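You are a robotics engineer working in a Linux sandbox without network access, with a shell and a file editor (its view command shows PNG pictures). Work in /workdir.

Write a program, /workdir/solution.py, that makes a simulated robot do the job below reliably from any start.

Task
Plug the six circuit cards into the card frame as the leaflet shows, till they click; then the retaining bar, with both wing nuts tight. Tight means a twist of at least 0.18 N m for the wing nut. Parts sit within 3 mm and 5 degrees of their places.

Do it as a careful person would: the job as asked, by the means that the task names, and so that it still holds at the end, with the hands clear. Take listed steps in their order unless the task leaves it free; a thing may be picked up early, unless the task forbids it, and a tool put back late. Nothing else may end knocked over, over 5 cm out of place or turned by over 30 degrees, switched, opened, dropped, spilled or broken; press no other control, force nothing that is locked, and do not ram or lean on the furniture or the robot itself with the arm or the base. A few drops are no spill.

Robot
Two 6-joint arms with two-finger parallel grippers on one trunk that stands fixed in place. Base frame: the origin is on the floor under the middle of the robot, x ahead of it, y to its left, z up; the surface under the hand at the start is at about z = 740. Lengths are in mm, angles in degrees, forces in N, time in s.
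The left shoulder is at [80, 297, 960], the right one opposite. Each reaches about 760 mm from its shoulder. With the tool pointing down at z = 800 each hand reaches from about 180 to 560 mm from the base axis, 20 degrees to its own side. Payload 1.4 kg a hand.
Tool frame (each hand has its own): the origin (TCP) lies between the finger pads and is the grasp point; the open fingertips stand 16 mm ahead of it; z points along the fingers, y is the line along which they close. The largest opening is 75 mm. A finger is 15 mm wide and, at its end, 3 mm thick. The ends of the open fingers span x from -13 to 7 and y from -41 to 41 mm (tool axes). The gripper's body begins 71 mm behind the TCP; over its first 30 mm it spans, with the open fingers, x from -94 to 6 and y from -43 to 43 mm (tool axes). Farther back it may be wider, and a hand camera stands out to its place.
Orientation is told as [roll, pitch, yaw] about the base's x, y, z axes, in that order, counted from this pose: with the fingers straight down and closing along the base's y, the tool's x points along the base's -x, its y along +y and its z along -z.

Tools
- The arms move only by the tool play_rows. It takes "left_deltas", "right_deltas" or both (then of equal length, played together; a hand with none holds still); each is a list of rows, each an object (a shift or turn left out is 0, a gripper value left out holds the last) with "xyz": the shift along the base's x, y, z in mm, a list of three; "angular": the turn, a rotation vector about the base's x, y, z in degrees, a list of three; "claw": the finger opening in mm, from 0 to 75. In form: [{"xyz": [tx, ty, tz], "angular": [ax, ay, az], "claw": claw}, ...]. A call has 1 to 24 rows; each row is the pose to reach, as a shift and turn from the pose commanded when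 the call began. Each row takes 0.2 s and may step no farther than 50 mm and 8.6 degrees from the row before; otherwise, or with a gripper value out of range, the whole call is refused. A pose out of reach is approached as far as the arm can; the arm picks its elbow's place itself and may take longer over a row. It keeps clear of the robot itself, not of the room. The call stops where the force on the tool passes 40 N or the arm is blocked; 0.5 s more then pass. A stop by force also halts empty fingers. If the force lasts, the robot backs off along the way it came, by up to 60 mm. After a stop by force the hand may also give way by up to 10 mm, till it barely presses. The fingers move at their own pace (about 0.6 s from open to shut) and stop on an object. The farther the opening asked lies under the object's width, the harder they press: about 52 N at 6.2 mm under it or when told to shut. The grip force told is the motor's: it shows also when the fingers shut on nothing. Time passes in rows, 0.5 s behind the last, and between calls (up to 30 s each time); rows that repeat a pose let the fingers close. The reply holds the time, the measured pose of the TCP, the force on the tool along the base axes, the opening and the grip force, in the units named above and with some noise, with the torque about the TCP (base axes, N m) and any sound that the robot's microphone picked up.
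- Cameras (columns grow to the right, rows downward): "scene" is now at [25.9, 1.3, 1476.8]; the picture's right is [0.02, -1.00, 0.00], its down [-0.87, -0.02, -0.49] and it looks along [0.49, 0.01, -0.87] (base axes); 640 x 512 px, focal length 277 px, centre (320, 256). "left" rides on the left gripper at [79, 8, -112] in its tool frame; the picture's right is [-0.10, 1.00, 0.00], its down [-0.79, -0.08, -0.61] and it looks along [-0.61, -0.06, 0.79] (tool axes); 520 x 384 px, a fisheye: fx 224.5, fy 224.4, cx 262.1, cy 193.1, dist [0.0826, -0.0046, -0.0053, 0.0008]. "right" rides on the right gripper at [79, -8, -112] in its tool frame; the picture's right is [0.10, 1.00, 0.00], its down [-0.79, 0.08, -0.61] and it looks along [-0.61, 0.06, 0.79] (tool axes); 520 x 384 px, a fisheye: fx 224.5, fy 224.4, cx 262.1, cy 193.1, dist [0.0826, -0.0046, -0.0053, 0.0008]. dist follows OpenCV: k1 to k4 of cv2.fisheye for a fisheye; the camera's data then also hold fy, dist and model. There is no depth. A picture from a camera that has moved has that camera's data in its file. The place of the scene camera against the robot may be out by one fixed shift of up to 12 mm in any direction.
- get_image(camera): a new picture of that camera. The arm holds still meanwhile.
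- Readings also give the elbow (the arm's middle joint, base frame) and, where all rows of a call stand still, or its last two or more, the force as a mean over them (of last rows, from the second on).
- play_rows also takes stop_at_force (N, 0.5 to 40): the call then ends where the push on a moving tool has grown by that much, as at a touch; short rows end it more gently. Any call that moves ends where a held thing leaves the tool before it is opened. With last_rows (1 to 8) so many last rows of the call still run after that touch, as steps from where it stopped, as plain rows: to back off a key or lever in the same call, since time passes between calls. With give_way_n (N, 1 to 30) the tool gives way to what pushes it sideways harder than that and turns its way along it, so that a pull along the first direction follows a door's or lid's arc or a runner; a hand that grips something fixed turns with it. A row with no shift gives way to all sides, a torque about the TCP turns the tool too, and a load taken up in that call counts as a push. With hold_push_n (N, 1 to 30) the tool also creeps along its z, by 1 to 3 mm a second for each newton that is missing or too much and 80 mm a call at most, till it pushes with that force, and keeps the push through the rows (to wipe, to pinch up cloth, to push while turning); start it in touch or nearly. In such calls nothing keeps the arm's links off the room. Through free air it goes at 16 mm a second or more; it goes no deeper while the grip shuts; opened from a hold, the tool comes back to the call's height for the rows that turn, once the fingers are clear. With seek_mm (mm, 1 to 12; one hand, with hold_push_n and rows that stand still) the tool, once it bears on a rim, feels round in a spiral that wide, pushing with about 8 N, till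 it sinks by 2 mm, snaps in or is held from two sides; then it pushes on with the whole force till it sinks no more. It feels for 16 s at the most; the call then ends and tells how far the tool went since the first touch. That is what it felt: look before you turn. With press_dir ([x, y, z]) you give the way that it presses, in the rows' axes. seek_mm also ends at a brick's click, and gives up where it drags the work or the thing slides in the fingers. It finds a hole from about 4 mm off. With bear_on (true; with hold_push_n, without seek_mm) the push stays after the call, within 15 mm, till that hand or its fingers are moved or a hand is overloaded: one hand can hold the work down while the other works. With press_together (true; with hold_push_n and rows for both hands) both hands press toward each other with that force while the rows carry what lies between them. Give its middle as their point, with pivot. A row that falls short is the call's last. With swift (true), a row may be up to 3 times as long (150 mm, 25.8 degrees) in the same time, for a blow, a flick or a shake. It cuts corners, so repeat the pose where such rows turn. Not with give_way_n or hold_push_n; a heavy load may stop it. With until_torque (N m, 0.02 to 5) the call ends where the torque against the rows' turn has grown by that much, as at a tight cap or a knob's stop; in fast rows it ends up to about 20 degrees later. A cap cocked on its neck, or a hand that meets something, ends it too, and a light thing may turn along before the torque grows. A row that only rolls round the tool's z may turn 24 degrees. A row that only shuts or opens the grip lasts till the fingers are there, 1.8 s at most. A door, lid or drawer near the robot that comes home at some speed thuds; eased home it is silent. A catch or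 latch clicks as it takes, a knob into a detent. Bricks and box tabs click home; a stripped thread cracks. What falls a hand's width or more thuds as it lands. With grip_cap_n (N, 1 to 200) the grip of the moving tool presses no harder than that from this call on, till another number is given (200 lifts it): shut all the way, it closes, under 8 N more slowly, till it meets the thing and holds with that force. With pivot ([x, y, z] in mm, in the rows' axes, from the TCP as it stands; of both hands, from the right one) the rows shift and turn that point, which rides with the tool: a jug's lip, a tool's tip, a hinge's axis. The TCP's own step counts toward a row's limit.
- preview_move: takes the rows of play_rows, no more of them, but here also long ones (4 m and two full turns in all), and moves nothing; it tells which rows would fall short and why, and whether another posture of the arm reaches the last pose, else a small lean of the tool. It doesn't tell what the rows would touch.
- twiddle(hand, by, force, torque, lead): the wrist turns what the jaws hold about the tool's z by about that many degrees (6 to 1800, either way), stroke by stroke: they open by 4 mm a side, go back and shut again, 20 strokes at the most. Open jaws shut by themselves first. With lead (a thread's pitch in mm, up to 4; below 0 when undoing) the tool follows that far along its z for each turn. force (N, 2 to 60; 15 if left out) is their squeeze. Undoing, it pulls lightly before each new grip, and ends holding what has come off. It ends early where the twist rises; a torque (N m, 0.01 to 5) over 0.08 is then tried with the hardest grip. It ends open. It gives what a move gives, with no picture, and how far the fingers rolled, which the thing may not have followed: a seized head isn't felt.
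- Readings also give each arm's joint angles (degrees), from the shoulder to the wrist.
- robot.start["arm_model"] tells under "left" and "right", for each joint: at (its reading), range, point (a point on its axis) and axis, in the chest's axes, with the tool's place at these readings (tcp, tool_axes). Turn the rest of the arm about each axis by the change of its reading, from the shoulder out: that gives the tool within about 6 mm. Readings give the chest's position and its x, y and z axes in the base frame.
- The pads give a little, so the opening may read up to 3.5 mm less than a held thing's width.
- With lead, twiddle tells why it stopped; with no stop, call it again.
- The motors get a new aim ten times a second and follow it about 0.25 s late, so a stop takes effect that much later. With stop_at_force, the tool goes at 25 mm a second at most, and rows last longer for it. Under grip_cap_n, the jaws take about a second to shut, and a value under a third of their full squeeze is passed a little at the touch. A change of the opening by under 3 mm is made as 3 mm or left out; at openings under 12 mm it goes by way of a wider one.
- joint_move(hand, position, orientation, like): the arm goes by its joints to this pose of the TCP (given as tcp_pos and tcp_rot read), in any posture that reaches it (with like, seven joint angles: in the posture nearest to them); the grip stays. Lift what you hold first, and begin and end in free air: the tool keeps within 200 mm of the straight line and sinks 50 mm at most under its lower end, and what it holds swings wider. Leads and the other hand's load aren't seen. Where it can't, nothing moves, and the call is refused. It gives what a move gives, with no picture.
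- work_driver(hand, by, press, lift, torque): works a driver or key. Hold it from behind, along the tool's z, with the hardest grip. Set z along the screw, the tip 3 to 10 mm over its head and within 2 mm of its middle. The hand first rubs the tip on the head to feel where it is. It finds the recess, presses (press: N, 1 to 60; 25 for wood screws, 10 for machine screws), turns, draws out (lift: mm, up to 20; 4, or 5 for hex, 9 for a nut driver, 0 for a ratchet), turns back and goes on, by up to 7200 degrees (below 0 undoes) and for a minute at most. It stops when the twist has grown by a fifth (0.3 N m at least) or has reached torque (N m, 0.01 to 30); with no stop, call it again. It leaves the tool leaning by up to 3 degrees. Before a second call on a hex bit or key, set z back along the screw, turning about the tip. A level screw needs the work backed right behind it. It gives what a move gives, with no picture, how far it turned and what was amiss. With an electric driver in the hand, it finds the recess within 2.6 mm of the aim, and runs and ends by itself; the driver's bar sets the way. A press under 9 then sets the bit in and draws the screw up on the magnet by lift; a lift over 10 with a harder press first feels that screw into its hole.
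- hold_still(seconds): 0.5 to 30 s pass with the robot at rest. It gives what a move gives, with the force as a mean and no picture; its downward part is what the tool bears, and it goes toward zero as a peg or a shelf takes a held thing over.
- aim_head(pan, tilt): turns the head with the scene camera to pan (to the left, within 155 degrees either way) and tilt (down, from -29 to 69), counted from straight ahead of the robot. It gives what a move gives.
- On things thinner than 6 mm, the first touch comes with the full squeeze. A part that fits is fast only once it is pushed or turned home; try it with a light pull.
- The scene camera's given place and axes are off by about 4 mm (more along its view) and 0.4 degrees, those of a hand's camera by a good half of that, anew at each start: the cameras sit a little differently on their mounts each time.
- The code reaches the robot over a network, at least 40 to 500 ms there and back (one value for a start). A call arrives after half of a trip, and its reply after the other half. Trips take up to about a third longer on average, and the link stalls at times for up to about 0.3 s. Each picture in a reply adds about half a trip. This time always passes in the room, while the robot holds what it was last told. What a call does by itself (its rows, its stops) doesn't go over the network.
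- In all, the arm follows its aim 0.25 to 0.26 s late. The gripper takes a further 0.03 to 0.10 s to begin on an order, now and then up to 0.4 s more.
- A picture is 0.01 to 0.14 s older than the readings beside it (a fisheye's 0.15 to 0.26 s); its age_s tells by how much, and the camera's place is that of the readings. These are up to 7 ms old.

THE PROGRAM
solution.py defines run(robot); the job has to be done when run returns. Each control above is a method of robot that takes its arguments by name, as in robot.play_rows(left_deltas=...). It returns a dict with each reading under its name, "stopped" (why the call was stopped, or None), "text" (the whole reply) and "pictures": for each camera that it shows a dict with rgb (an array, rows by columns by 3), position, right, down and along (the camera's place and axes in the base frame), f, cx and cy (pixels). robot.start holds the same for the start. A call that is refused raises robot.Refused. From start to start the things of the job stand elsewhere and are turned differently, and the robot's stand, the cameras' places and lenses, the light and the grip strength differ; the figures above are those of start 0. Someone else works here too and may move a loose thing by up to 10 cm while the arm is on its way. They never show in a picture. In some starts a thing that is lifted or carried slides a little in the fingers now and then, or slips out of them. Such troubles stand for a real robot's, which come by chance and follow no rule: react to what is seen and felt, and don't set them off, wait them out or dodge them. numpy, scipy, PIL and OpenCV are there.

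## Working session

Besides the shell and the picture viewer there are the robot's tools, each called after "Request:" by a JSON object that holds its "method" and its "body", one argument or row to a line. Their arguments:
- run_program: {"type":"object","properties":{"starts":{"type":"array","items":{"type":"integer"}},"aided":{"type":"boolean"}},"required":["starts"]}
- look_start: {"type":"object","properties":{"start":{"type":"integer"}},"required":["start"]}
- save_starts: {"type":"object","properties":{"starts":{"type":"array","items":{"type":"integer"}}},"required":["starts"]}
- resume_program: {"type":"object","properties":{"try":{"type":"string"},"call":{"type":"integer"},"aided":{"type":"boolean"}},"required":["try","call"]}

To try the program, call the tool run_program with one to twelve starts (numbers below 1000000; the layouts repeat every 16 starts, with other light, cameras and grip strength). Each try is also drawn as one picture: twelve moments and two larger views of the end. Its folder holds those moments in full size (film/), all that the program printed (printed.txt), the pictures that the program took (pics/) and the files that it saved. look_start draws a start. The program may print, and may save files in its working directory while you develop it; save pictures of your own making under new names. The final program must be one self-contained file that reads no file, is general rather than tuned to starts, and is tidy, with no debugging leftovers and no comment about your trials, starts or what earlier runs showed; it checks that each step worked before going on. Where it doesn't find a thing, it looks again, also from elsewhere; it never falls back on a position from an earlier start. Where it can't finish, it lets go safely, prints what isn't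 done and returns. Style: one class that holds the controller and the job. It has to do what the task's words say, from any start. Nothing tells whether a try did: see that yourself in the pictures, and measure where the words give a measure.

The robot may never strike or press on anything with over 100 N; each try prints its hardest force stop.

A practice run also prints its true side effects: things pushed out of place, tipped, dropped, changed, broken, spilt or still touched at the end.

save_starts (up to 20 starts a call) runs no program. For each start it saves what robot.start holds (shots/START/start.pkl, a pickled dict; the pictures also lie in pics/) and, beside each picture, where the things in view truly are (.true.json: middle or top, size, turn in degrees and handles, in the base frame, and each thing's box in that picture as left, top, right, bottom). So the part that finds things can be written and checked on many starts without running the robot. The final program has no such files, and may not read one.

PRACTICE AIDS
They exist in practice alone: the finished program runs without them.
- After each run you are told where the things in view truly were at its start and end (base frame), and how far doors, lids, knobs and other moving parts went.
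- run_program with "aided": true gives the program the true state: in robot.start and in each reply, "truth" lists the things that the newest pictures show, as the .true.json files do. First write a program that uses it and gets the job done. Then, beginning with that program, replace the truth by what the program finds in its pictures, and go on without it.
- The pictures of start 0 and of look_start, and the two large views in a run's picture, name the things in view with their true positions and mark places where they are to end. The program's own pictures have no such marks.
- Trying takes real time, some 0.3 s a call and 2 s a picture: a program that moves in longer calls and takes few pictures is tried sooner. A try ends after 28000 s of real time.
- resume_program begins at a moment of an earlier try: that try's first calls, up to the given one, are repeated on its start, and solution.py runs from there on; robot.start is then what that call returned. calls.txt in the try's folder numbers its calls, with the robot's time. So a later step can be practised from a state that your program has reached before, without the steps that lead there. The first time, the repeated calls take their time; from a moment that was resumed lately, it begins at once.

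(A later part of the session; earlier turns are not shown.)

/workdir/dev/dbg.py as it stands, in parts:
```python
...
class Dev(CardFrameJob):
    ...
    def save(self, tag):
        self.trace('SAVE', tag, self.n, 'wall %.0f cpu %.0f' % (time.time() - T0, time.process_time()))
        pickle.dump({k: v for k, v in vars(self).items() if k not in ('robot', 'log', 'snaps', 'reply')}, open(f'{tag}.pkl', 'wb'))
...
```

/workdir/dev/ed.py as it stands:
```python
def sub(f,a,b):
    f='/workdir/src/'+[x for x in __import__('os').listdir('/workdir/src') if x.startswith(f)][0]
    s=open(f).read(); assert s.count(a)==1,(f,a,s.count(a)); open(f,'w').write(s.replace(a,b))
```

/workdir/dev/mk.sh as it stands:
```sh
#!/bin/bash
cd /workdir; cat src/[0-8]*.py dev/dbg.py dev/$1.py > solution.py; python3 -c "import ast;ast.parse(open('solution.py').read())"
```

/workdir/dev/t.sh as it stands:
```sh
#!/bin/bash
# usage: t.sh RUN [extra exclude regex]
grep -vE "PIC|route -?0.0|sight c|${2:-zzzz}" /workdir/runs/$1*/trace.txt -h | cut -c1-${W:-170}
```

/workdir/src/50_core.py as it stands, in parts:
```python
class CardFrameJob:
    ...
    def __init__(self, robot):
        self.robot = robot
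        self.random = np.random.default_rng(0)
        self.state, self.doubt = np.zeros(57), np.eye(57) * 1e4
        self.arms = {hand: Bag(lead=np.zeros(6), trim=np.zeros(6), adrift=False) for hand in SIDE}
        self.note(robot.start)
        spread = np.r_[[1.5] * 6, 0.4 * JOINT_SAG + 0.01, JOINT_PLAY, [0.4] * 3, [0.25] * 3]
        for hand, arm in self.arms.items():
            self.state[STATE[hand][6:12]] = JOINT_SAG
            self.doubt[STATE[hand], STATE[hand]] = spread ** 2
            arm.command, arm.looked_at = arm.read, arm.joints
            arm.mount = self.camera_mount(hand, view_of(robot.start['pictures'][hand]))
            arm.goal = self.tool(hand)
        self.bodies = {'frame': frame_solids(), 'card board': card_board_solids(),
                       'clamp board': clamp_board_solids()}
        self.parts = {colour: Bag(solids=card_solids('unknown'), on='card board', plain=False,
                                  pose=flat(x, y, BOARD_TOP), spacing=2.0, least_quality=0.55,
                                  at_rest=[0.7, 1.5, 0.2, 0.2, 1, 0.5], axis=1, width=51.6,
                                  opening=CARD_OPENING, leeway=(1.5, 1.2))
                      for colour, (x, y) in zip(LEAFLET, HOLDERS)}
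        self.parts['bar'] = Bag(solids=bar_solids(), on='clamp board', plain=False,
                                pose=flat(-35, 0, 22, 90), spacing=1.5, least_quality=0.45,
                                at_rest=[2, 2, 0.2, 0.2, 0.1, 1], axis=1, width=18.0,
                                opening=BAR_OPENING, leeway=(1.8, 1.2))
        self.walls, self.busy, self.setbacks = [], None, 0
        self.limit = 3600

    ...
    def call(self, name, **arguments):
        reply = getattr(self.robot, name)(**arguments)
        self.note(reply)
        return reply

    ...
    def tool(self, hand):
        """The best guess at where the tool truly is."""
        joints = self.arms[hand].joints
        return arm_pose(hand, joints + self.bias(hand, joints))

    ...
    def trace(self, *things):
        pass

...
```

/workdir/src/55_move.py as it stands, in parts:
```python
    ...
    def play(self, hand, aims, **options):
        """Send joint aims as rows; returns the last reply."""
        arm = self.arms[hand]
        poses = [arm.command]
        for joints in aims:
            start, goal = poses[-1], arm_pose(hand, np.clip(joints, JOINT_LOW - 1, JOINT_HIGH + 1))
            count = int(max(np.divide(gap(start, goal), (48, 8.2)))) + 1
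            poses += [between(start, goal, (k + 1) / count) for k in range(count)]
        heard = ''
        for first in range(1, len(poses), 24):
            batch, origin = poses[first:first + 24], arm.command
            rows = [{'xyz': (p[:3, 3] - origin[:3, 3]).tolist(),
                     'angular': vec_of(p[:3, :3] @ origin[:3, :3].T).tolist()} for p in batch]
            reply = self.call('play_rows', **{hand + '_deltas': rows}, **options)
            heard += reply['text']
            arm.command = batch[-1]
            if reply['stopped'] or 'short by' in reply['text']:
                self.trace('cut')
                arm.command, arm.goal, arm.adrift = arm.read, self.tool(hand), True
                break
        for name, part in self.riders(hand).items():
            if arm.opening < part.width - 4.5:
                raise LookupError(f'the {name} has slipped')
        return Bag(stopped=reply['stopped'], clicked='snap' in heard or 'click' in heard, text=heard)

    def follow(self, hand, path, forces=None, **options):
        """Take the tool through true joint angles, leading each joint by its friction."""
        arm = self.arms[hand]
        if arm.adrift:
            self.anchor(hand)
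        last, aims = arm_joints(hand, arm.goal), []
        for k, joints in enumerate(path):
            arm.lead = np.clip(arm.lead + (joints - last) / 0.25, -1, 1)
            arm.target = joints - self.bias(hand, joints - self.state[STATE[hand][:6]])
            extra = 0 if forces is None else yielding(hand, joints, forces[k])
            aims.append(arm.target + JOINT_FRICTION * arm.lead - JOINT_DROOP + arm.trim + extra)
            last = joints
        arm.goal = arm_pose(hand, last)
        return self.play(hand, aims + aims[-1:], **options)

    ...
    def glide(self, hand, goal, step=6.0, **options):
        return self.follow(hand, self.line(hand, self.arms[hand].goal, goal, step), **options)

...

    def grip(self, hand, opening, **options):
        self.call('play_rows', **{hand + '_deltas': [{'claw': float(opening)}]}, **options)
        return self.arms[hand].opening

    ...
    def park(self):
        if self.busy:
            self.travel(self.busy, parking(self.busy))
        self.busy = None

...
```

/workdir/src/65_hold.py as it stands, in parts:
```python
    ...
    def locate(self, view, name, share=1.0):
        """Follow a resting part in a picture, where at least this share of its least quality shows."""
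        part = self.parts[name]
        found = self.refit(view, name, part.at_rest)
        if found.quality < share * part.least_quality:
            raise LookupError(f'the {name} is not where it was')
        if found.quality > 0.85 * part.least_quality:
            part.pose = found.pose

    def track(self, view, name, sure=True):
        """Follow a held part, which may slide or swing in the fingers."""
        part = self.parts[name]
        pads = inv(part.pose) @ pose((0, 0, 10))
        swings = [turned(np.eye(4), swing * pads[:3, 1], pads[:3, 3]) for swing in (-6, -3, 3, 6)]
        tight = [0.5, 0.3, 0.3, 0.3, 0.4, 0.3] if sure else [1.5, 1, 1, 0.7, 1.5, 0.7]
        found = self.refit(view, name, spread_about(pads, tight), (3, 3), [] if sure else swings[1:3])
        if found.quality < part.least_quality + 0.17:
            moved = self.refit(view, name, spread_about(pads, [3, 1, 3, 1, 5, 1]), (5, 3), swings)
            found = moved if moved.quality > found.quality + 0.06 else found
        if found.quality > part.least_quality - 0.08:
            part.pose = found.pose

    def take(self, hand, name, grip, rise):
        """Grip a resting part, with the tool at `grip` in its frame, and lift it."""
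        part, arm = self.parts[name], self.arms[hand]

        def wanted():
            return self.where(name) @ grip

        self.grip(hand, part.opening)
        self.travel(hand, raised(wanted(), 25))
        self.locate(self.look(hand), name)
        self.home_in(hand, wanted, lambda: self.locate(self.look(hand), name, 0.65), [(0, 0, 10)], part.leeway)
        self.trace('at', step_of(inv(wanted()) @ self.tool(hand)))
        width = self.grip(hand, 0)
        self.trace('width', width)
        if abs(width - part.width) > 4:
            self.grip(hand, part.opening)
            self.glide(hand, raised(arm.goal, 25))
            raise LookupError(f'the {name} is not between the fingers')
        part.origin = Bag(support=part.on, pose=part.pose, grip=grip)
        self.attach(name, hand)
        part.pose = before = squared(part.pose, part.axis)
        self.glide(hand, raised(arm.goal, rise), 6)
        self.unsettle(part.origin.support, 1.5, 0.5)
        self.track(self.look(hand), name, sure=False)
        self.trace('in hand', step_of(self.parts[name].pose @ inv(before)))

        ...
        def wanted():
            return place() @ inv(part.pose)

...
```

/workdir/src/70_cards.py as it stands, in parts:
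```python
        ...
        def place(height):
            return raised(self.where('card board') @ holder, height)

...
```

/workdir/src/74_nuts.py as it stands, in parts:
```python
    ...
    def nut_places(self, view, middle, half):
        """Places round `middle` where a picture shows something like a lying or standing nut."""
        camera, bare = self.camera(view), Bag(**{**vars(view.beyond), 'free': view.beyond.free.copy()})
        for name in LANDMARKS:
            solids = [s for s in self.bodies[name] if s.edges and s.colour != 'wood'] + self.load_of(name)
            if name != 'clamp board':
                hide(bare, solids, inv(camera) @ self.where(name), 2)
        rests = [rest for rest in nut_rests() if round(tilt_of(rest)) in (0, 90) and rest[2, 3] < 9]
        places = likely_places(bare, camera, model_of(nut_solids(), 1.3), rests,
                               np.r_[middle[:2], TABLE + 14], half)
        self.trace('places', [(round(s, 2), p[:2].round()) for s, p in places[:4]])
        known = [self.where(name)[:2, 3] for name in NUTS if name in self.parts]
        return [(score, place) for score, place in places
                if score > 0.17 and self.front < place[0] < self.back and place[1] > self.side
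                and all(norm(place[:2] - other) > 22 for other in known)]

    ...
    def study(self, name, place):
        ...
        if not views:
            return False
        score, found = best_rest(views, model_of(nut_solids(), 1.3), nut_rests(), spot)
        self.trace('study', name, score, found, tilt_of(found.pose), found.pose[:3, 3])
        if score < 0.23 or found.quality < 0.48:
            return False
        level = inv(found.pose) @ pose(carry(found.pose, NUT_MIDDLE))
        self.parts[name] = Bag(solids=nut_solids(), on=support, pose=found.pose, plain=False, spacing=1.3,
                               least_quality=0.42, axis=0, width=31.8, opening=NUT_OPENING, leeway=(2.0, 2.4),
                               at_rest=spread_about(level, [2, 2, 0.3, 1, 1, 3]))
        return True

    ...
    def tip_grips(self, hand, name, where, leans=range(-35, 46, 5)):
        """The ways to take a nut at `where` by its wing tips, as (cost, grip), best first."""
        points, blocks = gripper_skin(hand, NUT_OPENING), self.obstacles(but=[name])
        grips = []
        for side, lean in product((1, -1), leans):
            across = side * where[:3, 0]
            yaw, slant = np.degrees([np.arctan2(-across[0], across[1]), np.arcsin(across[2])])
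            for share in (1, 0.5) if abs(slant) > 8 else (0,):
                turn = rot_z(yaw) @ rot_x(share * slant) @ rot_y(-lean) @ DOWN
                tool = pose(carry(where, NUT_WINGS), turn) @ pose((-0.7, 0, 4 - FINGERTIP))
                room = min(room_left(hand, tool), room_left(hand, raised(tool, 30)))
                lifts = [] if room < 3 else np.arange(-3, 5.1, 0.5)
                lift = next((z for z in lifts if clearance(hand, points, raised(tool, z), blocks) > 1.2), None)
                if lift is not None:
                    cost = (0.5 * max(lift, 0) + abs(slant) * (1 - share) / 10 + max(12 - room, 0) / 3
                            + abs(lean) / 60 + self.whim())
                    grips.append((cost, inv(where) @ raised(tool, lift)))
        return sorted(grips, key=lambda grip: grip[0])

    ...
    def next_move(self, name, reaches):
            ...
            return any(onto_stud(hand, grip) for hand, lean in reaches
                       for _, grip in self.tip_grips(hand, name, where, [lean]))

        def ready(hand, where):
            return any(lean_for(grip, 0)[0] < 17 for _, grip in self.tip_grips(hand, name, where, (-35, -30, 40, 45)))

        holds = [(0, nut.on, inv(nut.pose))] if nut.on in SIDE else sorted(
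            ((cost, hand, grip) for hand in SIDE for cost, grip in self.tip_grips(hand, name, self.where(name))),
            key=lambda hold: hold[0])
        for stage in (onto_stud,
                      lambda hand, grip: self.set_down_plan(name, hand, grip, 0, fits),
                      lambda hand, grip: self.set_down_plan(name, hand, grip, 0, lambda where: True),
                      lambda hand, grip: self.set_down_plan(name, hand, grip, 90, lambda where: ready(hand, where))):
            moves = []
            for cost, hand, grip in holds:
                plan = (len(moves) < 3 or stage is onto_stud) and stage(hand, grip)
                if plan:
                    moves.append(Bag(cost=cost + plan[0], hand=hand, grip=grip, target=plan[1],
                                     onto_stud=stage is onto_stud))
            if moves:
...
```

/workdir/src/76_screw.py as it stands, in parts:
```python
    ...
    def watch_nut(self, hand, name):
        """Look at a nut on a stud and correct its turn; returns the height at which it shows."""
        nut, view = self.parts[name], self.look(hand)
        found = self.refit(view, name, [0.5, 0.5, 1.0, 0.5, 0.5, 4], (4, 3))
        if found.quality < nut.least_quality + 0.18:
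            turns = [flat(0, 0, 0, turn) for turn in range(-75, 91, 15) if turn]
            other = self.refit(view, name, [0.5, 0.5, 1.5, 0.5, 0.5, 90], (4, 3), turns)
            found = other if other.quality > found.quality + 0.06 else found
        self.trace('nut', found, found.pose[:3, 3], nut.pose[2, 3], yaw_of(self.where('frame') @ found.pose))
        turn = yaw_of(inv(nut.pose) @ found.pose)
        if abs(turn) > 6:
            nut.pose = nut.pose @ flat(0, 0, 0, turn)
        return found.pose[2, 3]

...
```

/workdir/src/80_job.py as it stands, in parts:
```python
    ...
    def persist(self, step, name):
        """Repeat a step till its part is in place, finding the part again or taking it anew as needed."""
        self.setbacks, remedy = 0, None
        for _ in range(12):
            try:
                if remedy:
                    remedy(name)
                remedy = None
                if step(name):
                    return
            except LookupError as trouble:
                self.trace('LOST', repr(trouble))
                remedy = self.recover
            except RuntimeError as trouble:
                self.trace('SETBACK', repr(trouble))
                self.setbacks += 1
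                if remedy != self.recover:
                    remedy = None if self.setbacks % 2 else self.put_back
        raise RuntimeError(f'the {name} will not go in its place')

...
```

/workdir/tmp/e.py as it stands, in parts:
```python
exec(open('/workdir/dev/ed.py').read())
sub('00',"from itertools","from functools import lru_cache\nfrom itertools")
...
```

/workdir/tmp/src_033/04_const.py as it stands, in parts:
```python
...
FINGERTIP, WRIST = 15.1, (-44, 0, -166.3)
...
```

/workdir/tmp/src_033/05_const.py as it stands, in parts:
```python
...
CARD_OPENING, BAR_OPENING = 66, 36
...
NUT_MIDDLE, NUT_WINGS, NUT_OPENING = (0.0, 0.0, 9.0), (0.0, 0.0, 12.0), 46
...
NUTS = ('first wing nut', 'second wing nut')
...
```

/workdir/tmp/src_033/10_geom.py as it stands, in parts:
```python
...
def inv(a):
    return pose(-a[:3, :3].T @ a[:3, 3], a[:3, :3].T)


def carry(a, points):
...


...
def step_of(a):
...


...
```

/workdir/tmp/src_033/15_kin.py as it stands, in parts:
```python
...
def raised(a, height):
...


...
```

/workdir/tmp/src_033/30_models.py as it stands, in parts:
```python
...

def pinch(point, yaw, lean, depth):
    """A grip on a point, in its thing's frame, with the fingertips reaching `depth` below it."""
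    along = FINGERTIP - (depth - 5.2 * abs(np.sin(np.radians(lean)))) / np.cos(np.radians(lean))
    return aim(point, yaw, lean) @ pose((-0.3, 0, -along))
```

```bash
cd /workdir; cat dev/ed.py; cat > dev/e40.py <<'E'
exec(open('/workdir/dev/ed.py').read())
sub('30','''def pinch(point''','''def purchase(held):
    """The share of a nut's worse-held wing tip that lies between the finger pads."""
    tips = [[(15.7 * s, y, z) for y in (-1.5, 1.5) for z in range(8, 17, 2)] for s in (-1, 1)]
    x, _, z = np.moveaxis(carry(held, tips), -1, 0)
    depth = FINGERTIP - z
    return ((depth > 0) & (x < 5.9) & (x > -4.5 - 0.85 * depth)).mean(1).min()


def pinch(point''')
sub('74','''                if lift is not None:
                    cost = (0.5 * max(lift, 0) + abs''','''                hold = 0 if lift is None else purchase(inv(raised(tool, lift - 0.5)) @ where)
                if hold > max(0.35 - 0.1 * self.setbacks, 0):
                    cost = (5 * max(0.7 - hold, 0) + abs''')
sub('74','''self.front < place[0] < self.back and''','''self.front < place[0] < self.back - 50 and''')
sub('74','''least_quality=0.42, axis=0, width=31.8, opening=NUT_OPENING, leeway=(2.0, 2.4),
''','''least_quality=0.42, good_quality=0.59, axis=0, width=31.8, opening=NUT_OPENING,
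                               leeway=(2.0, 2.4), settle=1.5, squeeze=25,
''')
sub('50','''spacing=2.0, least_quality=0.55,
                                  at_rest=[0.7, 1.5, 0.2, 0.2, 1, 0.5], axis=1, width=51.6,
                                  opening=CARD_OPENING, leeway=(1.5, 1.2))''','''spacing=2.0, least_quality=0.45,
                                  good_quality=0.72, at_rest=[0.7, 1.5, 0.2, 0.2, 1, 0.5], axis=1, width=51.6,
                                  opening=CARD_OPENING, leeway=(1.5, 1.2), settle=0, squeeze=200)''')
sub('50','''least_quality=0.45,
                                at_rest=[2, 2, 0.2, 0.2, 0.1, 1], axis=1, width=18.0,
                                opening=BAR_OPENING, leeway=(1.8, 1.2))''','''least_quality=0.45,
                                good_quality=0.62, at_rest=[2, 2, 0.2, 0.2, 0.1, 1], axis=1, width=18.0,
                                opening=BAR_OPENING, leeway=(1.8, 1.2), settle=0, squeeze=200)''')
sub('65','part.least_quality + 0.17','part.good_quality')
sub('65','part.least_quality - 0.08','part.good_quality - 0.25')
sub('65','''        if found.quality > 0.85 * part.least_quality:''','''        if found.quality > part.good_quality - 0.25:''')
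sub('76','nut.least_quality + 0.18','nut.good_quality')
sub('55','''    def grip(self, hand, opening, **options):
        self.call('play_rows', **{hand + '_deltas': [{'claw': float(opening)}]}, **options)''','''    def grip(self, hand, opening, squeeze=200):
        self.call('play_rows', **{hand + '_deltas': [{'claw': float(opening)}]}, grip_cap_n=squeeze)''')
sub('65','''        self.trace('at', step_of(inv(wanted()) @ self.tool(hand)))
        width = self.grip(hand, 0)
        self.trace('width', width)
        if abs(width - part.width) > 4:
''','''        if part.settle:
            self.glide(hand, raised(arm.goal, wanted()[2, 3] - self.tool(hand)[2, 3] - part.settle))
            self.grip(hand, 0, 6)
            self.trace('width0', arm.opening)
        self.trace('at', step_of(inv(wanted()) @ self.tool(hand)))
        if arm.opening > part.width - 4:
            self.grip(hand, 0, part.squeeze)
        self.trace('width', arm.opening)
        if abs(arm.opening - part.width) > 4:
''')
sub('80','''        for _ in range(12):
            try:''','''        for _ in range(14):
            if self.setbacks > 5:
                break
            try:''')
E
python dev/e40.py; cat > dev/x41.py <<'E'
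import glob
LOAD=glob.glob('/workdir/runs/034_start89/before first wing nut.pkl')+glob.glob('/workdir/runs/034_start92/before second wing nut.pkl')
CAP=1000
def main(j):
    j.limit=150
    for n,p in j.parts.items():
        if n in NUTS: vars(p).update(good_quality=0.59,settle=1.5,squeeze=25)
    for n in (NUTS if NUTS[0] not in j.parts else NUTS[1:]): j.save('before '+n); j.persist(j.fasten,n)
    j.park(); print('ALL DONE')
E
dev/mk.sh x41
```

```text
def sub(f,a,b):
    f='/workdir/src/'+[x for x in __import__('os').listdir('/workdir/src') if x.startswith(f)][0]
    s=open(f).read(); assert s.count(a)==1,(f,a,s.count(a)); open(f,'w').write(s.replace(a,b))
```

Request:
{"method": "resume_program", "body": {
  "try": "034_start89",
  "call": 193,
  "aided": true
}}

```text
start 89: the program ran to its end; ended at 1003 s after 261 calls; force stops 0; side effects: none; picture: runs/035_start89/film.png
truly, at the start (base frame, mm): card frame middle [452.0, 140.0, 804.0], turned -175.0 degrees; retaining bar middle [490.0, -135.0, 765.0], turned 0.0 degrees; yellow circuit card middle [527.0, 319.0, 789.0], turned -92.0 degrees; blue circuit card middle [405.0, 273.0, 789.0], turned -92.0 degrees; red circuit card middle [525.0, 275.0, 789.0], turned 88.0 degrees; white circuit card middle [408.0, 373.0, 789.0], turned -92.0 degrees; green circuit card middle [528.0, 369.0, 789.0], turned -92.0 degrees; black circuit card middle [407.0, 323.0, 789.0], turned -92.0 degrees; wing nut middle [329.0, -181.0, 749.0], turned 137.0 degrees; wing nut middle [432.0, -79.0, 749.0], turned -40.0 degrees; clamp board middle [490.0, -170.0, 751.0], turned -90.0 degrees; slotted board middle [497.0, 323.0, 753.0], turned -92.0 degrees
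truly, at the end (base frame, mm): card frame middle [452.0, 140.0, 804.0], turned -175.0 degrees; retaining bar middle [452.0, 139.0, 853.0], turned 5.0 degrees; yellow circuit card middle [540.0, 147.0, 810.0], turned -175.0 degrees; blue circuit card middle [505.0, 144.0, 810.0], turned -175.0 degrees; red circuit card middle [469.0, 141.0, 810.0], turned -175.0 degrees; white circuit card middle [433.0, 138.0, 810.0], turned -175.0 degrees; green circuit card middle [397.0, 134.0, 810.0], turned -175.0 degrees; black circuit card middle [361.0, 131.0, 810.0], turned -175.0 degrees; wing nut middle [334.0, 129.0, 870.0], turned 128.0 degrees; slotted board middle [497.0, 323.0, 753.0], turned -92.0 degrees; clamp board middle [490.0, -170.0, 751.0], turned -90.0 degrees
Traceback (most recent call last):
  File "solution.py", line 2124, in run
    main(job)
    ~~~~^^^^^
  File "solution.py", line 2136, in main
    for n in (NUTS if NUTS[0] not in j.parts else NUTS[1:]): j.save('before '+n); j.persist(j.fasten,n)
                                                                                  ~~~~~~~~~^^^^^^^^^^^^
  File "solution.py", line 2047, in persist
    if step(name):
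       ~~~~^^^^^^
  File "solution.py", line 2011, in fasten
    return self.screw(name, x, plan)
           ~~~~~~~~~~^^^^^^^^^^^^^^^
  File "solution.py", line 1955, in screw
    self.home_in(hand, lambda: tool(start()), lambda: by_tips() and self.watch_nut(hand, name),
    ~~~~~~~~~~~~^^^^^^^^^^^^^^^^^^^^^^^^^^^^^^^^^^^^^^^^^^^^^^^^^^^^^^^^^^^^^^^^^^^^^^^^^^^^^^^
  File "solution.py", line 1277, in home_in
    self.follow(hand, self.line(hand, self.arms[hand].goal, goal @ offset, 14)
    ~~~~~~~~~~~^^^^^^^^^^^^^^^^^^^^^^^^^^^^^^^^^^^^^^^^^^^^^^^^^^^^^^^^^^^^^^^
  File "solution.py", line 1127, in follow
    return self.play(hand, aims + aims[-1:], **options)
           ~~~~~~~~~^^^^^^^^^^^^^^^^^^^^^^^^^^^^^^^^^^^
  File "solution.py", line 1102, in play
    reply = self.call('play_rows', **{hand + '_deltas': rows}, **options)
  File "solution.py", line 2090, in call
    if self.now > globals().get('CAP', 2500): raise TimeoutError('cap')
                                              ^^^^^^^^^^^^^^^^^^^^^^^^^
TimeoutError: cap
```

```bash
cd /workdir; W=150 dev/t.sh 035 "sight|refit|miss |places|lowered|in hand|pushed|snap|route|TRUTH.*card| end |drawn| card |twist|grip " | uniq -f2 | head -120
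```

```text
193 424s SAVE before first wing nut 193 wall 324 cpu 1
206 459s study first wing nut 0.46042663 q0.72 n340 75.67 [-97.62 -51.62 5.82]
211 472s study second wing nut 0.38275623 q0.78 n273 75.77 [ 17.99 -165.99 6. ]
211 472s plan namespace(cost=np.float64(4.629188621359102), hand='left', lean=25, first=np.int64(30), sweep=90)
211 472s SETBACK RuntimeError('the first wing nut lies out of reach')
211 472s plan namespace(cost=np.float64(5.125229827775804), hand='left', lean=30, first=np.int64(30), sweep=90)
211 472s SETBACK RuntimeError('the first wing nut lies out of reach')
211 472s plan namespace(cost=np.float64(5.993186679008282), hand='left', lean=30, first=np.int64(40), sweep=90)
211 472s MOVE right False 4.65 [ 477.19 -116.18 756.24] 89.26 [ 37. 57. 72. 48. 102. -15.]
218 488s width0 31.20
218 488s at [ 0.48 -3.5 0.95 0.08 0.28 -0.58]
219 489s width 30.70
221 491s TRUTH wing nut (434.0, -79.0, 771.0, -34.0, 74)
223 495s TRUTH wing nut (329.0, -181.0, 749.0, 137.0, 75)
223 495s TRUTH wing nut (457.0, -127.0, 791.0, -65.0, 89)
225 499s TRUTH wing nut (458.0, -125.0, 758.0, -65.0, 89)
228 506s TRUTH wing nut (329.0, -181.0, 749.0, 137.0, 75)
236 521s study first wing nut 0.5246627 q0.80 n253 101.31 [-47.13 -22.3 18.31]
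236 521s plan namespace(cost=np.float64(5.0806655450403095), hand='left', lean=30, first=np.int64(40), sweep=90)
236 521s MOVE right False 1.17 [ 506.01 -125.8 756.45] 91.32 [ 24. 39. 105. 12. 89. -1.]
243 537s width0 31.40
243 537s at [-2.73 0.72 2.13 0.25 0.03 0.01]
244 538s width 30.90
246 541s TRUTH wing nut (457.0, -127.0, 778.0, -65.0, 89)
248 545s TRUTH wing nut (487.0, -129.0, 790.0, -129.0, 81)
251 551s TRUTH wing nut (329.0, -181.0, 749.0, 137.0, 75)
251 551s TRUTH wing nut (488.0, -126.0, 761.0, -128.0, 80)
257 560s TRUTH wing nut (485.0, -126.0, 756.0, -128.0, 90)
259 565s TRUTH wing nut (329.0, -181.0, 749.0, 137.0, 75)
259 565s study first wing nut 0.4607326 q0.78 n326 90.04 [-38.68 2.65 16.01]
259 565s plan namespace(cost=np.float64(5.298364738232824), hand='left', lean=25, first=np.int64(30), sweep=90)
259 565s MOVE right False 2.89 [ 499.3 -152.33 751.62] 15.04 [ 32. 47. 93. 24. 127. 64.]
267 585s width0 31.60
267 585s at [ 0.37 0.3 0.65 0.5 -0.1 1.05]
268 586s width 30.90
270 589s TRUTH wing nut (485.0, -125.0, 779.0, -129.0, 90)
272 594s TRUTH wing nut (488.0, -161.0, 796.0, -163.0, 15)
274 598s TRUTH wing nut (329.0, -181.0, 749.0, 137.0, 75)
274 598s TRUTH wing nut (488.0, -159.0, 765.0, -163.0, 15)
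280 608s TRUTH wing nut (487.0, -161.0, 759.0, -163.0, 0)
282 613s TRUTH wing nut (329.0, -181.0, 749.0, 137.0, 75)
282 613s study first wing nut 0.48884952 q0.75 n336 3.48 [-8.62 -3.14 10.25]
282 613s plan namespace(cost=np.float64(4.870316337401409), hand='left', lean=25, first=np.int64(30), sweep=90)
282 613s MOVE left True 4.66 [0. 0. 0.] 140.00 [ 42. 72. 44. 27. 72. -23.]
295 651s width0 31.60
295 651s at [ 0.48 1.58 1.38 0.19 -0.14 -1.33]
296 652s width 31.10
298 654s TRUTH wing nut (487.0, -160.0, 779.0, -164.0, 1)
300 660s TRUTH wing nut (570.0, 152.0, 906.0, -110.0, 1)
302 664s TRUTH wing nut (329.0, -181.0, 749.0, 137.0, 75)
302 664s TRUTH wing nut (570.0, 151.0, 880.0, -110.0, 1)
313 686s TRUTH wing nut (570.0, 150.0, 870.0, -109.0, 0)
313 686s holes [[-0.74 -1.25 -5.71]]
318 696s TRUTH wing nut (329.0, -181.0, 749.0, 137.0, 75)
318 696s nut q0.78 n162 [-118.05 0.09 121.26] 121.70 71.54
320 701s nut q0.77 n162 [-117.75 0.35 121.53] 121.70 69.45
321 703s GRIP True 30.90 -50.00 0.00 [ 0.72 -0.36 0.49 0.39 0.02 -0.29]
326 714s GRIP False 11.10 0.07 39.93 [-0.7 0.42 0.57 0.26 0.12 -0.13]
331 725s TRUTH wing nut (570.0, 150.0, 870.0, 120.0, 0)
331 725s nut q0.76 n173 [-118. 0.01 121.15] 121.41 -57.26
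332 727s GRIP True 30.80 -0.06 130.01 [-0.02 -0.1 -0.58 -0.11 -0.19 -0.01]
334 732s SAVE before second wing nut 334 wall 596 cpu 31
334 732s plan namespace(cost=np.float64(0.753628730960177), hand='left', lean=0, first=np.int64(60), sweep=180)
334 732s SETBACK RuntimeError('the second wing nut lies out of reach')
334 732s plan namespace(cost=np.float64(1.039536229127986), hand='left', lean=0, first=np.int64(40), sweep=180)
334 732s MOVE right False 4.93 [ 501.01 -189.15 756.24] 89.42 [ 33. 33. 118. 26. 101. -16.]
340 751s TRUTH wing nut (570.0, 150.0, 870.0, 32.0, 0)
343 757s TRUTH wing nut (329.0, -181.0, 749.0, 137.0, 75)
345 761s width0 31.90
345 761s at [ 0.25 -3.66 0.82 1.48 0.01 -1.46]
346 763s STOPPED stopped in row 1 (right hand): the held thing left the tool; the commanded pose is now the measured one
346 763s TEXT stopped in row 1 (right hand): the held thing left the tool; the commanded pose is now the measured one
346 763s width 11.30
348 766s LOST LookupError('the second wing nut is not between the fingers')
350 769s TRUTH wing nut (330.0, -186.0, 749.0, 124.0, 74)
350 769s TRUTH wing nut (570.0, 150.0, 870.0, 32.0, 0)
355 780s study second wing nut 0.40329832 q0.77 n302 78.66 [ 22.54 -167.12 7.06]
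355 780s plan namespace(cost=np.float64(1.2796587272532807), hand='left', lean=5, first=np.int64(60), sweep=180)
355 780s MOVE right False 5.37 [ 465.23 -141.1 756.63] 92.43 [ 31. 34. 115. 30. 103. -5.]
363 798s width0 31.20
363 798s at [ 0.98 -2.92 1.31 0.88 0.3 -0.92]
364 800s width 30.70
366 802s TRUTH wing nut (332.0, -188.0, 772.0, 118.0, 73)
368 808s TRUTH wing nut (459.0, -157.0, 792.0, 18.0, 92)
368 808s TRUTH wing nut (570.0, 150.0, 870.0, 32.0, 0)
371 815s TRUTH wing nut (456.0, -157.0, 761.0, 19.0, 92)
377 825s TRUTH wing nut (455.0, -157.0, 756.0, 18.0, 90)
377 825s TRUTH wing nut (570.0, 150.0, 870.0, 32.0, 0)
379 829s study second wing nut 0.5637021 q0.77 n319 91.67 [-21.54 -38.35 15.73]
379 829s plan namespace(cost=np.float64(1.4418779979236902), hand='left', lean=5, first=np.int64(50), sweep=180)
379 829s MOVE right False 2.83 [ 468.79 -121.9 751.26] 11.67 [ 2. 62. 74. 55. 57. 70.]
400 884s width0 31.60
400 884s at [ 0.1 2.12 -0.14 0.45 0.14 -0.14]
401 885s width 30.90
403 887s TRUTH wing nut (455.0, -157.0, 776.0, 19.0, 90)
406 896s TRUTH wing nut (458.0, -129.0, 802.0, -169.0, 9)
406 896s TRUTH wing nut (570.0, 150.0, 870.0, 32.0, 0)
409 902s TRUTH wing nut (454.0, -129.0, 765.0, -169.0, 10)
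416 916s TRUTH wing nut (454.0, -130.0, 759.0, -169.0, 0)
416 916s TRUTH wing nut (570.0, 150.0, 870.0, 32.0, 0)
418 921s study second wing nut 0.44268274 q0.77 n340 3.47 [-39.35 -36.13 11.26]
418 921s plan namespace(cost=np.float64(1.078822438479668), hand='left', lean=0, first=np.int64(40), sweep=180)
418 921s MOVE right True 2.05 [0. 0. 0.] 160.00 [ 21. 47. 85. 44. 70. -80.]
430 946s width0 31.90
430 946s at [ 0.85 1.16 2.58 -0.66 -0.09 -0.56]
431 947s width 31.10
433 950s TRUTH wing nut (453.0, -131.0, 783.0, -168.0, 1)
435 955s TRUTH wing nut (338.0, 128.0, 901.0, 147.0, 1)
435 955s TRUTH wing nut (570.0, 150.0, 870.0, 32.0, 0)
439 964s TRUTH wing nut (335.0, 129.0, 878.0, 147.0, 1)
441 968s TRUTH wing nut (334.0, 129.0, 870.0, 147.0, 0)
441 968s TRUTH wing nut (570.0, 150.0, 870.0, 32.0, 0)
441 968s holes [[ 0.25 -0.35 -5.08]]
449 990s nut q0.75 n176 [118.02 -0.42 121.86] 121.70 -31.30
451 997s GRIP False 11.10 -70.68 0.00 [-0.14 0.16 -0.44 0.22 0.52 -0.28]
Traceback (most recent call last):
  File "solution.py", line 2124, in run
    main(job)
  File "solution.py", line 2136, in main
    for n in (NUTS if NUTS[0] not in j.parts else NUTS[1:]): j.save('before '+n); j.persist(j.fasten,n)
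```

```bash
cd /workdir; cat > dev/e41.py <<'E'
exec(open('/workdir/dev/ed.py').read())
sub('30','depth = FINGERTIP - z\n    return ((depth','depth = FINGERTIP + 0.5 - z\n    return ((depth')
sub('74','''purchase(inv(raised(tool, lift - 0.5)) @ where)
                if hold > max(0.35 - 0.1 * self.setbacks, 0):''','''purchase(inv(raised(tool, lift)) @ where)
                if hold > 0:''')
sub('74','''            key=lambda hold: hold[0])
''','''            key=lambda hold: hold[0])
        firmest = max((purchase(inv(grip)) for _, _, grip in holds), default=0)
        holds = [hold for hold in holds if purchase(inv(hold[2])) >= min(firmest, 0.4)]
''')
sub('55','''                self.trace('cut')
                arm.command, arm.goal, arm.adrift = arm.read, self.tool(hand), True
''','''                self.trace('cut')
                self.halted(hand)
''')
sub('55','''    def follow(self''','''    def halted(self, hand):
        arm = self.arms[hand]
        arm.command, arm.goal, arm.adrift = arm.read, self.tool(hand), True

    def follow(self''')
sub('55','''        self.call('play_rows', **{hand + '_deltas': [{'claw': float(opening)}]}, grip_cap_n=squeeze)''','''        if self.call('play_rows', **{hand + '_deltas': [{'claw': float(opening)}]}, grip_cap_n=squeeze)['stopped']:
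            self.halted(hand)''')
E
python dev/e41.py; cat dev/xall.py; dev/mk.sh xall; cp -r src tmp/src_036
```

```text
def main(j):
    j.work(); print('ALL DONE')
```

Request:
{"method": "run_program", "body": {
  "starts": [83,88,90,93],
  "aided": true
}}

```text
start 83: the program ran to its end; ended at 504 s after 250 calls; force stops 0; side effects: cf black is still touched; picture: runs/036_start83/film.png
truly, at the start (base frame, mm): card frame middle [495.0, -63.0, 804.0], turned -50.0 degrees; retaining bar middle [496.0, -290.0, 765.0], turned -6.0 degrees; yellow circuit card middle [519.0, 184.0, 789.0], turned -87.0 degrees; blue circuit card middle [401.0, 128.0, 789.0], turned -87.0 degrees; red circuit card middle [521.0, 139.0, 789.0], turned 93.0 degrees; white circuit card middle [396.0, 228.0, 789.0], turned -87.0 degrees; green circuit card middle [516.0, 234.0, 789.0], turned -87.0 degrees; black circuit card middle [399.0, 178.0, 789.0], turned -87.0 degrees; wing nut middle [490.0, -210.0, 746.0], turned -1.0 degrees; wing nut middle [522.0, -402.0, 756.0], turned -1.0 degrees; clamp board middle [492.0, -325.0, 751.0], turned -96.0 degrees; putty tin middle [570.0, -575.0, 757.0], turned -100.0 degrees; slotted board middle [489.0, 185.0, 753.0], turned -87.0 degrees
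truly, at the end (base frame, mm): card frame middle [495.0, -63.0, 804.0], turned -50.0 degrees; retaining bar middle [496.0, -290.0, 765.0], turned -6.0 degrees; yellow circuit card middle [438.0, 5.0, 809.0], turned -50.0 degrees; blue circuit card middle [462.0, -23.0, 809.0], turned -50.0 degrees; red circuit card middle [485.0, -50.0, 810.0], turned -50.0 degrees; white circuit card middle [508.0, -78.0, 810.0], turned -50.0 degrees; green circuit card middle [531.0, -106.0, 809.0], turned -50.0 degrees; black circuit card middle [556.0, -134.0, 867.0], turned -50.0 degrees; wing nut middle [490.0, -210.0, 746.0], turned -1.0 degrees; wing nut middle [522.0, -402.0, 756.0], turned -1.0 degrees; clamp board middle [492.0, -325.0, 751.0], turned -96.0 degrees; control unit leaflet middle [814.0, -55.0, 873.0], turned -87.0 degrees; slotted board middle [489.0, 185.0, 753.0], turned -87.0 degrees
Traceback (most recent call last):
  File "solution.py", line 2131, in run
    main(job)
    ~~~~^^^^^
  File "solution.py", line 2137, in main
    j.work(); print('ALL DONE')
    ~~~~~~^^
  File "solution.py", line 2076, in work
    self.persist(*steps[0])
    ~~~~~~~~~~~~^^^^^^^^^^^
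  File "solution.py", line 2064, in persist
    raise RuntimeError(f'the {name} will not go in its place')
RuntimeError: the black will not go in its place

start 88: the program ran to its end; ended at 1412 s after 577 calls; force stops 0; side effects: none; picture: runs/036_start88/film.png
truly, at the start (base frame, mm): card frame middle [426.0, 61.0, 804.0], turned 148.0 degrees; retaining bar middle [431.0, -173.0, 765.0], turned -10.0 degrees; yellow circuit card middle [473.0, 302.0, 789.0], turned -96.0 degrees; blue circuit card middle [348.0, 265.0, 789.0], turned -96.0 degrees; red circuit card middle [468.0, 258.0, 789.0], turned 84.0 degrees; white circuit card middle [359.0, 364.0, 789.0], turned -96.0 degrees; green circuit card middle [478.0, 352.0, 789.0], turned -96.0 degrees; black circuit card middle [354.0, 314.0, 789.0], turned -96.0 degrees; wing nut middle [480.0, -243.0, 756.0], turned -114.0 degrees; wing nut middle [305.0, -244.0, 756.0], turned -164.0 degrees; clamp board middle [425.0, -208.0, 751.0], turned -100.0 degrees; slotted board middle [443.0, 308.0, 753.0], turned -96.0 degrees
truly, at the end (base frame, mm): card frame middle [426.0, 61.0, 804.0], turned 148.0 degrees; retaining bar middle [426.0, 60.0, 853.0], turned -32.0 degrees; yellow circuit card middle [501.0, 13.0, 810.0], turned 148.0 degrees; blue circuit card middle [470.0, 32.0, 810.0], turned 148.0 degrees; red circuit card middle [440.0, 52.0, 810.0], turned 148.0 degrees; white circuit card middle [410.0, 71.0, 810.0], turned 148.0 degrees; green circuit card middle [379.0, 90.0, 810.0], turned 148.0 degrees; black circuit card middle [349.0, 110.0, 810.0], turned 148.0 degrees; wing nut middle [326.0, 124.0, 866.0], turned 116.0 degrees; wing nut middle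 [526.0, -3.0, 866.0], turned 26.0 degrees; slotted board middle [443.0, 308.0, 753.0], turned -96.0 degrees; putty tin middle [520.0, -425.0, 757.0], turned -100.0 degrees; clamp board middle [425.0, -208.0, 751.0], turned -100.0 degrees
ALL DONE

start 90: the program ran to its end; ended at 1199 s after 544 calls; force stops 0; side effects: none; picture: runs/036_start90/film.png
truly, at the start (base frame, mm): card frame middle [392.0, -31.0, 804.0], turned -115.0 degrees; retaining bar middle [423.0, -249.0, 765.0], turned 1.0 degrees; yellow circuit card middle [452.0, 231.0, 789.0], turned -94.0 degrees; blue circuit card middle [329.0, 190.0, 789.0], turned -94.0 degrees; red circuit card middle [449.0, 187.0, 789.0], turned 86.0 degrees; white circuit card middle [336.0, 289.0, 789.0], turned -94.0 degrees; green circuit card middle [456.0, 281.0, 789.0], turned -94.0 degrees; black circuit card middle [333.0, 239.0, 789.0], turned -94.0 degrees; wing nut middle [312.0, -296.0, 756.0], turned 51.0 degrees; wing nut middle [383.0, -298.0, 756.0], turned 169.0 degrees; slotted board middle [423.0, 236.0, 753.0], turned -94.0 degrees; clamp board middle [424.0, -284.0, 751.0], turned -89.0 degrees
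truly, at the end (base frame, mm): card frame middle [392.0, -31.0, 804.0], turned -115.0 degrees; retaining bar middle [393.0, -31.0, 853.0], turned 65.0 degrees; yellow circuit card middle [431.0, 50.0, 810.0], turned -115.0 degrees; blue circuit card middle [416.0, 17.0, 810.0], turned -115.0 degrees; red circuit card middle [400.0, -16.0, 810.0], turned -115.0 degrees; white circuit card middle [385.0, -49.0, 809.0], turned -115.0 degrees; green circuit card middle [369.0, -81.0, 810.0], turned -115.0 degrees; black circuit card middle [354.0, -114.0, 810.0], turned -115.0 degrees; wing nut middle [342.0, -137.0, 866.0], turned 77.0 degrees; wing nut middle [444.0, 76.0, 866.0], turned -81.0 degrees; slotted board middle [423.0, 236.0, 753.0], turned -94.0 degrees; clamp board middle [424.0, -284.0, 751.0], turned -89.0 degrees; putty tin middle [520.0, -525.0, 757.0], turned -100.0 degrees
ALL DONE

start 93: the program ran to its end; ended at 354 s after 164 calls; force stops 0; side effects: none; picture: runs/036_start93/film.png
truly, at the start (base frame, mm): card frame middle [469.0, 80.0, 804.0], turned -27.0 degrees; retaining bar middle [473.0, -172.0, 765.0], turned -2.0 degrees; yellow circuit card middle [527.0, 304.0, 789.0], turned -90.0 degrees; blue circuit card middle [407.0, 254.0, 789.0], turned -90.0 degrees; red circuit card middle [527.0, 260.0, 789.0], turned 90.0 degrees; white circuit card middle [407.0, 354.0, 789.0], turned -90.0 degrees; green circuit card middle [527.0, 354.0, 789.0], turned -90.0 degrees; black circuit card middle [407.0, 304.0, 789.0], turned -90.0 degrees; wing nut middle [419.0, -221.0, 756.0], turned 14.0 degrees; wing nut middle [512.0, -221.0, 756.0], turned 126.0 degrees; slotted board middle [497.0, 307.0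, 753.0], turned -90.0 degrees; clamp board middle [471.0, -207.0, 751.0], turned -92.0 degrees
truly, at the end (base frame, mm): card frame middle [469.0, 80.0, 804.0], turned -27.0 degrees; retaining bar middle [468.0, -167.0, 765.0], turned -2.0 degrees; red circuit card middle [455.0, 88.0, 809.0], turned -27.0 degrees; white circuit card middle [487.0, 72.0, 810.0], turned -27.0 degrees; green circuit card middle [519.0, 56.0, 810.0], turned -27.0 degrees; black circuit card middle [551.0, 40.0, 809.0], turned -27.0 degrees; wing nut middle [419.0, -221.0, 756.0], turned 14.0 degrees; wing nut middle [512.0, -221.0, 756.0], turned 126.0 degrees; clamp board middle [471.0, -207.0, 751.0], turned -92.0 degrees; putty tin middle [570.0, -425.0, 757.0], turned -100.0 degrees; record brush middle [665.0, -425.0, 759.0], turned -8.0 degrees; fluid bottle middle [755.0, -430.0, 782.0], turned -90.0 degrees
Traceback (most recent call last):
  File "solution.py", line 2131, in run
    main(job)
    ~~~~^^^^^
  File "solution.py", line 2137, in main
    j.work(); print('ALL DONE')
    ~~~~~~^^
  File "solution.py", line 2076, in work
    self.persist(*steps[0])
    ~~~~~~~~~~~~^^^^^^^^^^^
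  File "solution.py", line 2052, in persist
    remedy(name)
    ~~~~~~^^^^^^
  File "solution.py", line 2031, in recover
    raise SystemError('no recovery yet')
SystemError: no recovery yet
```

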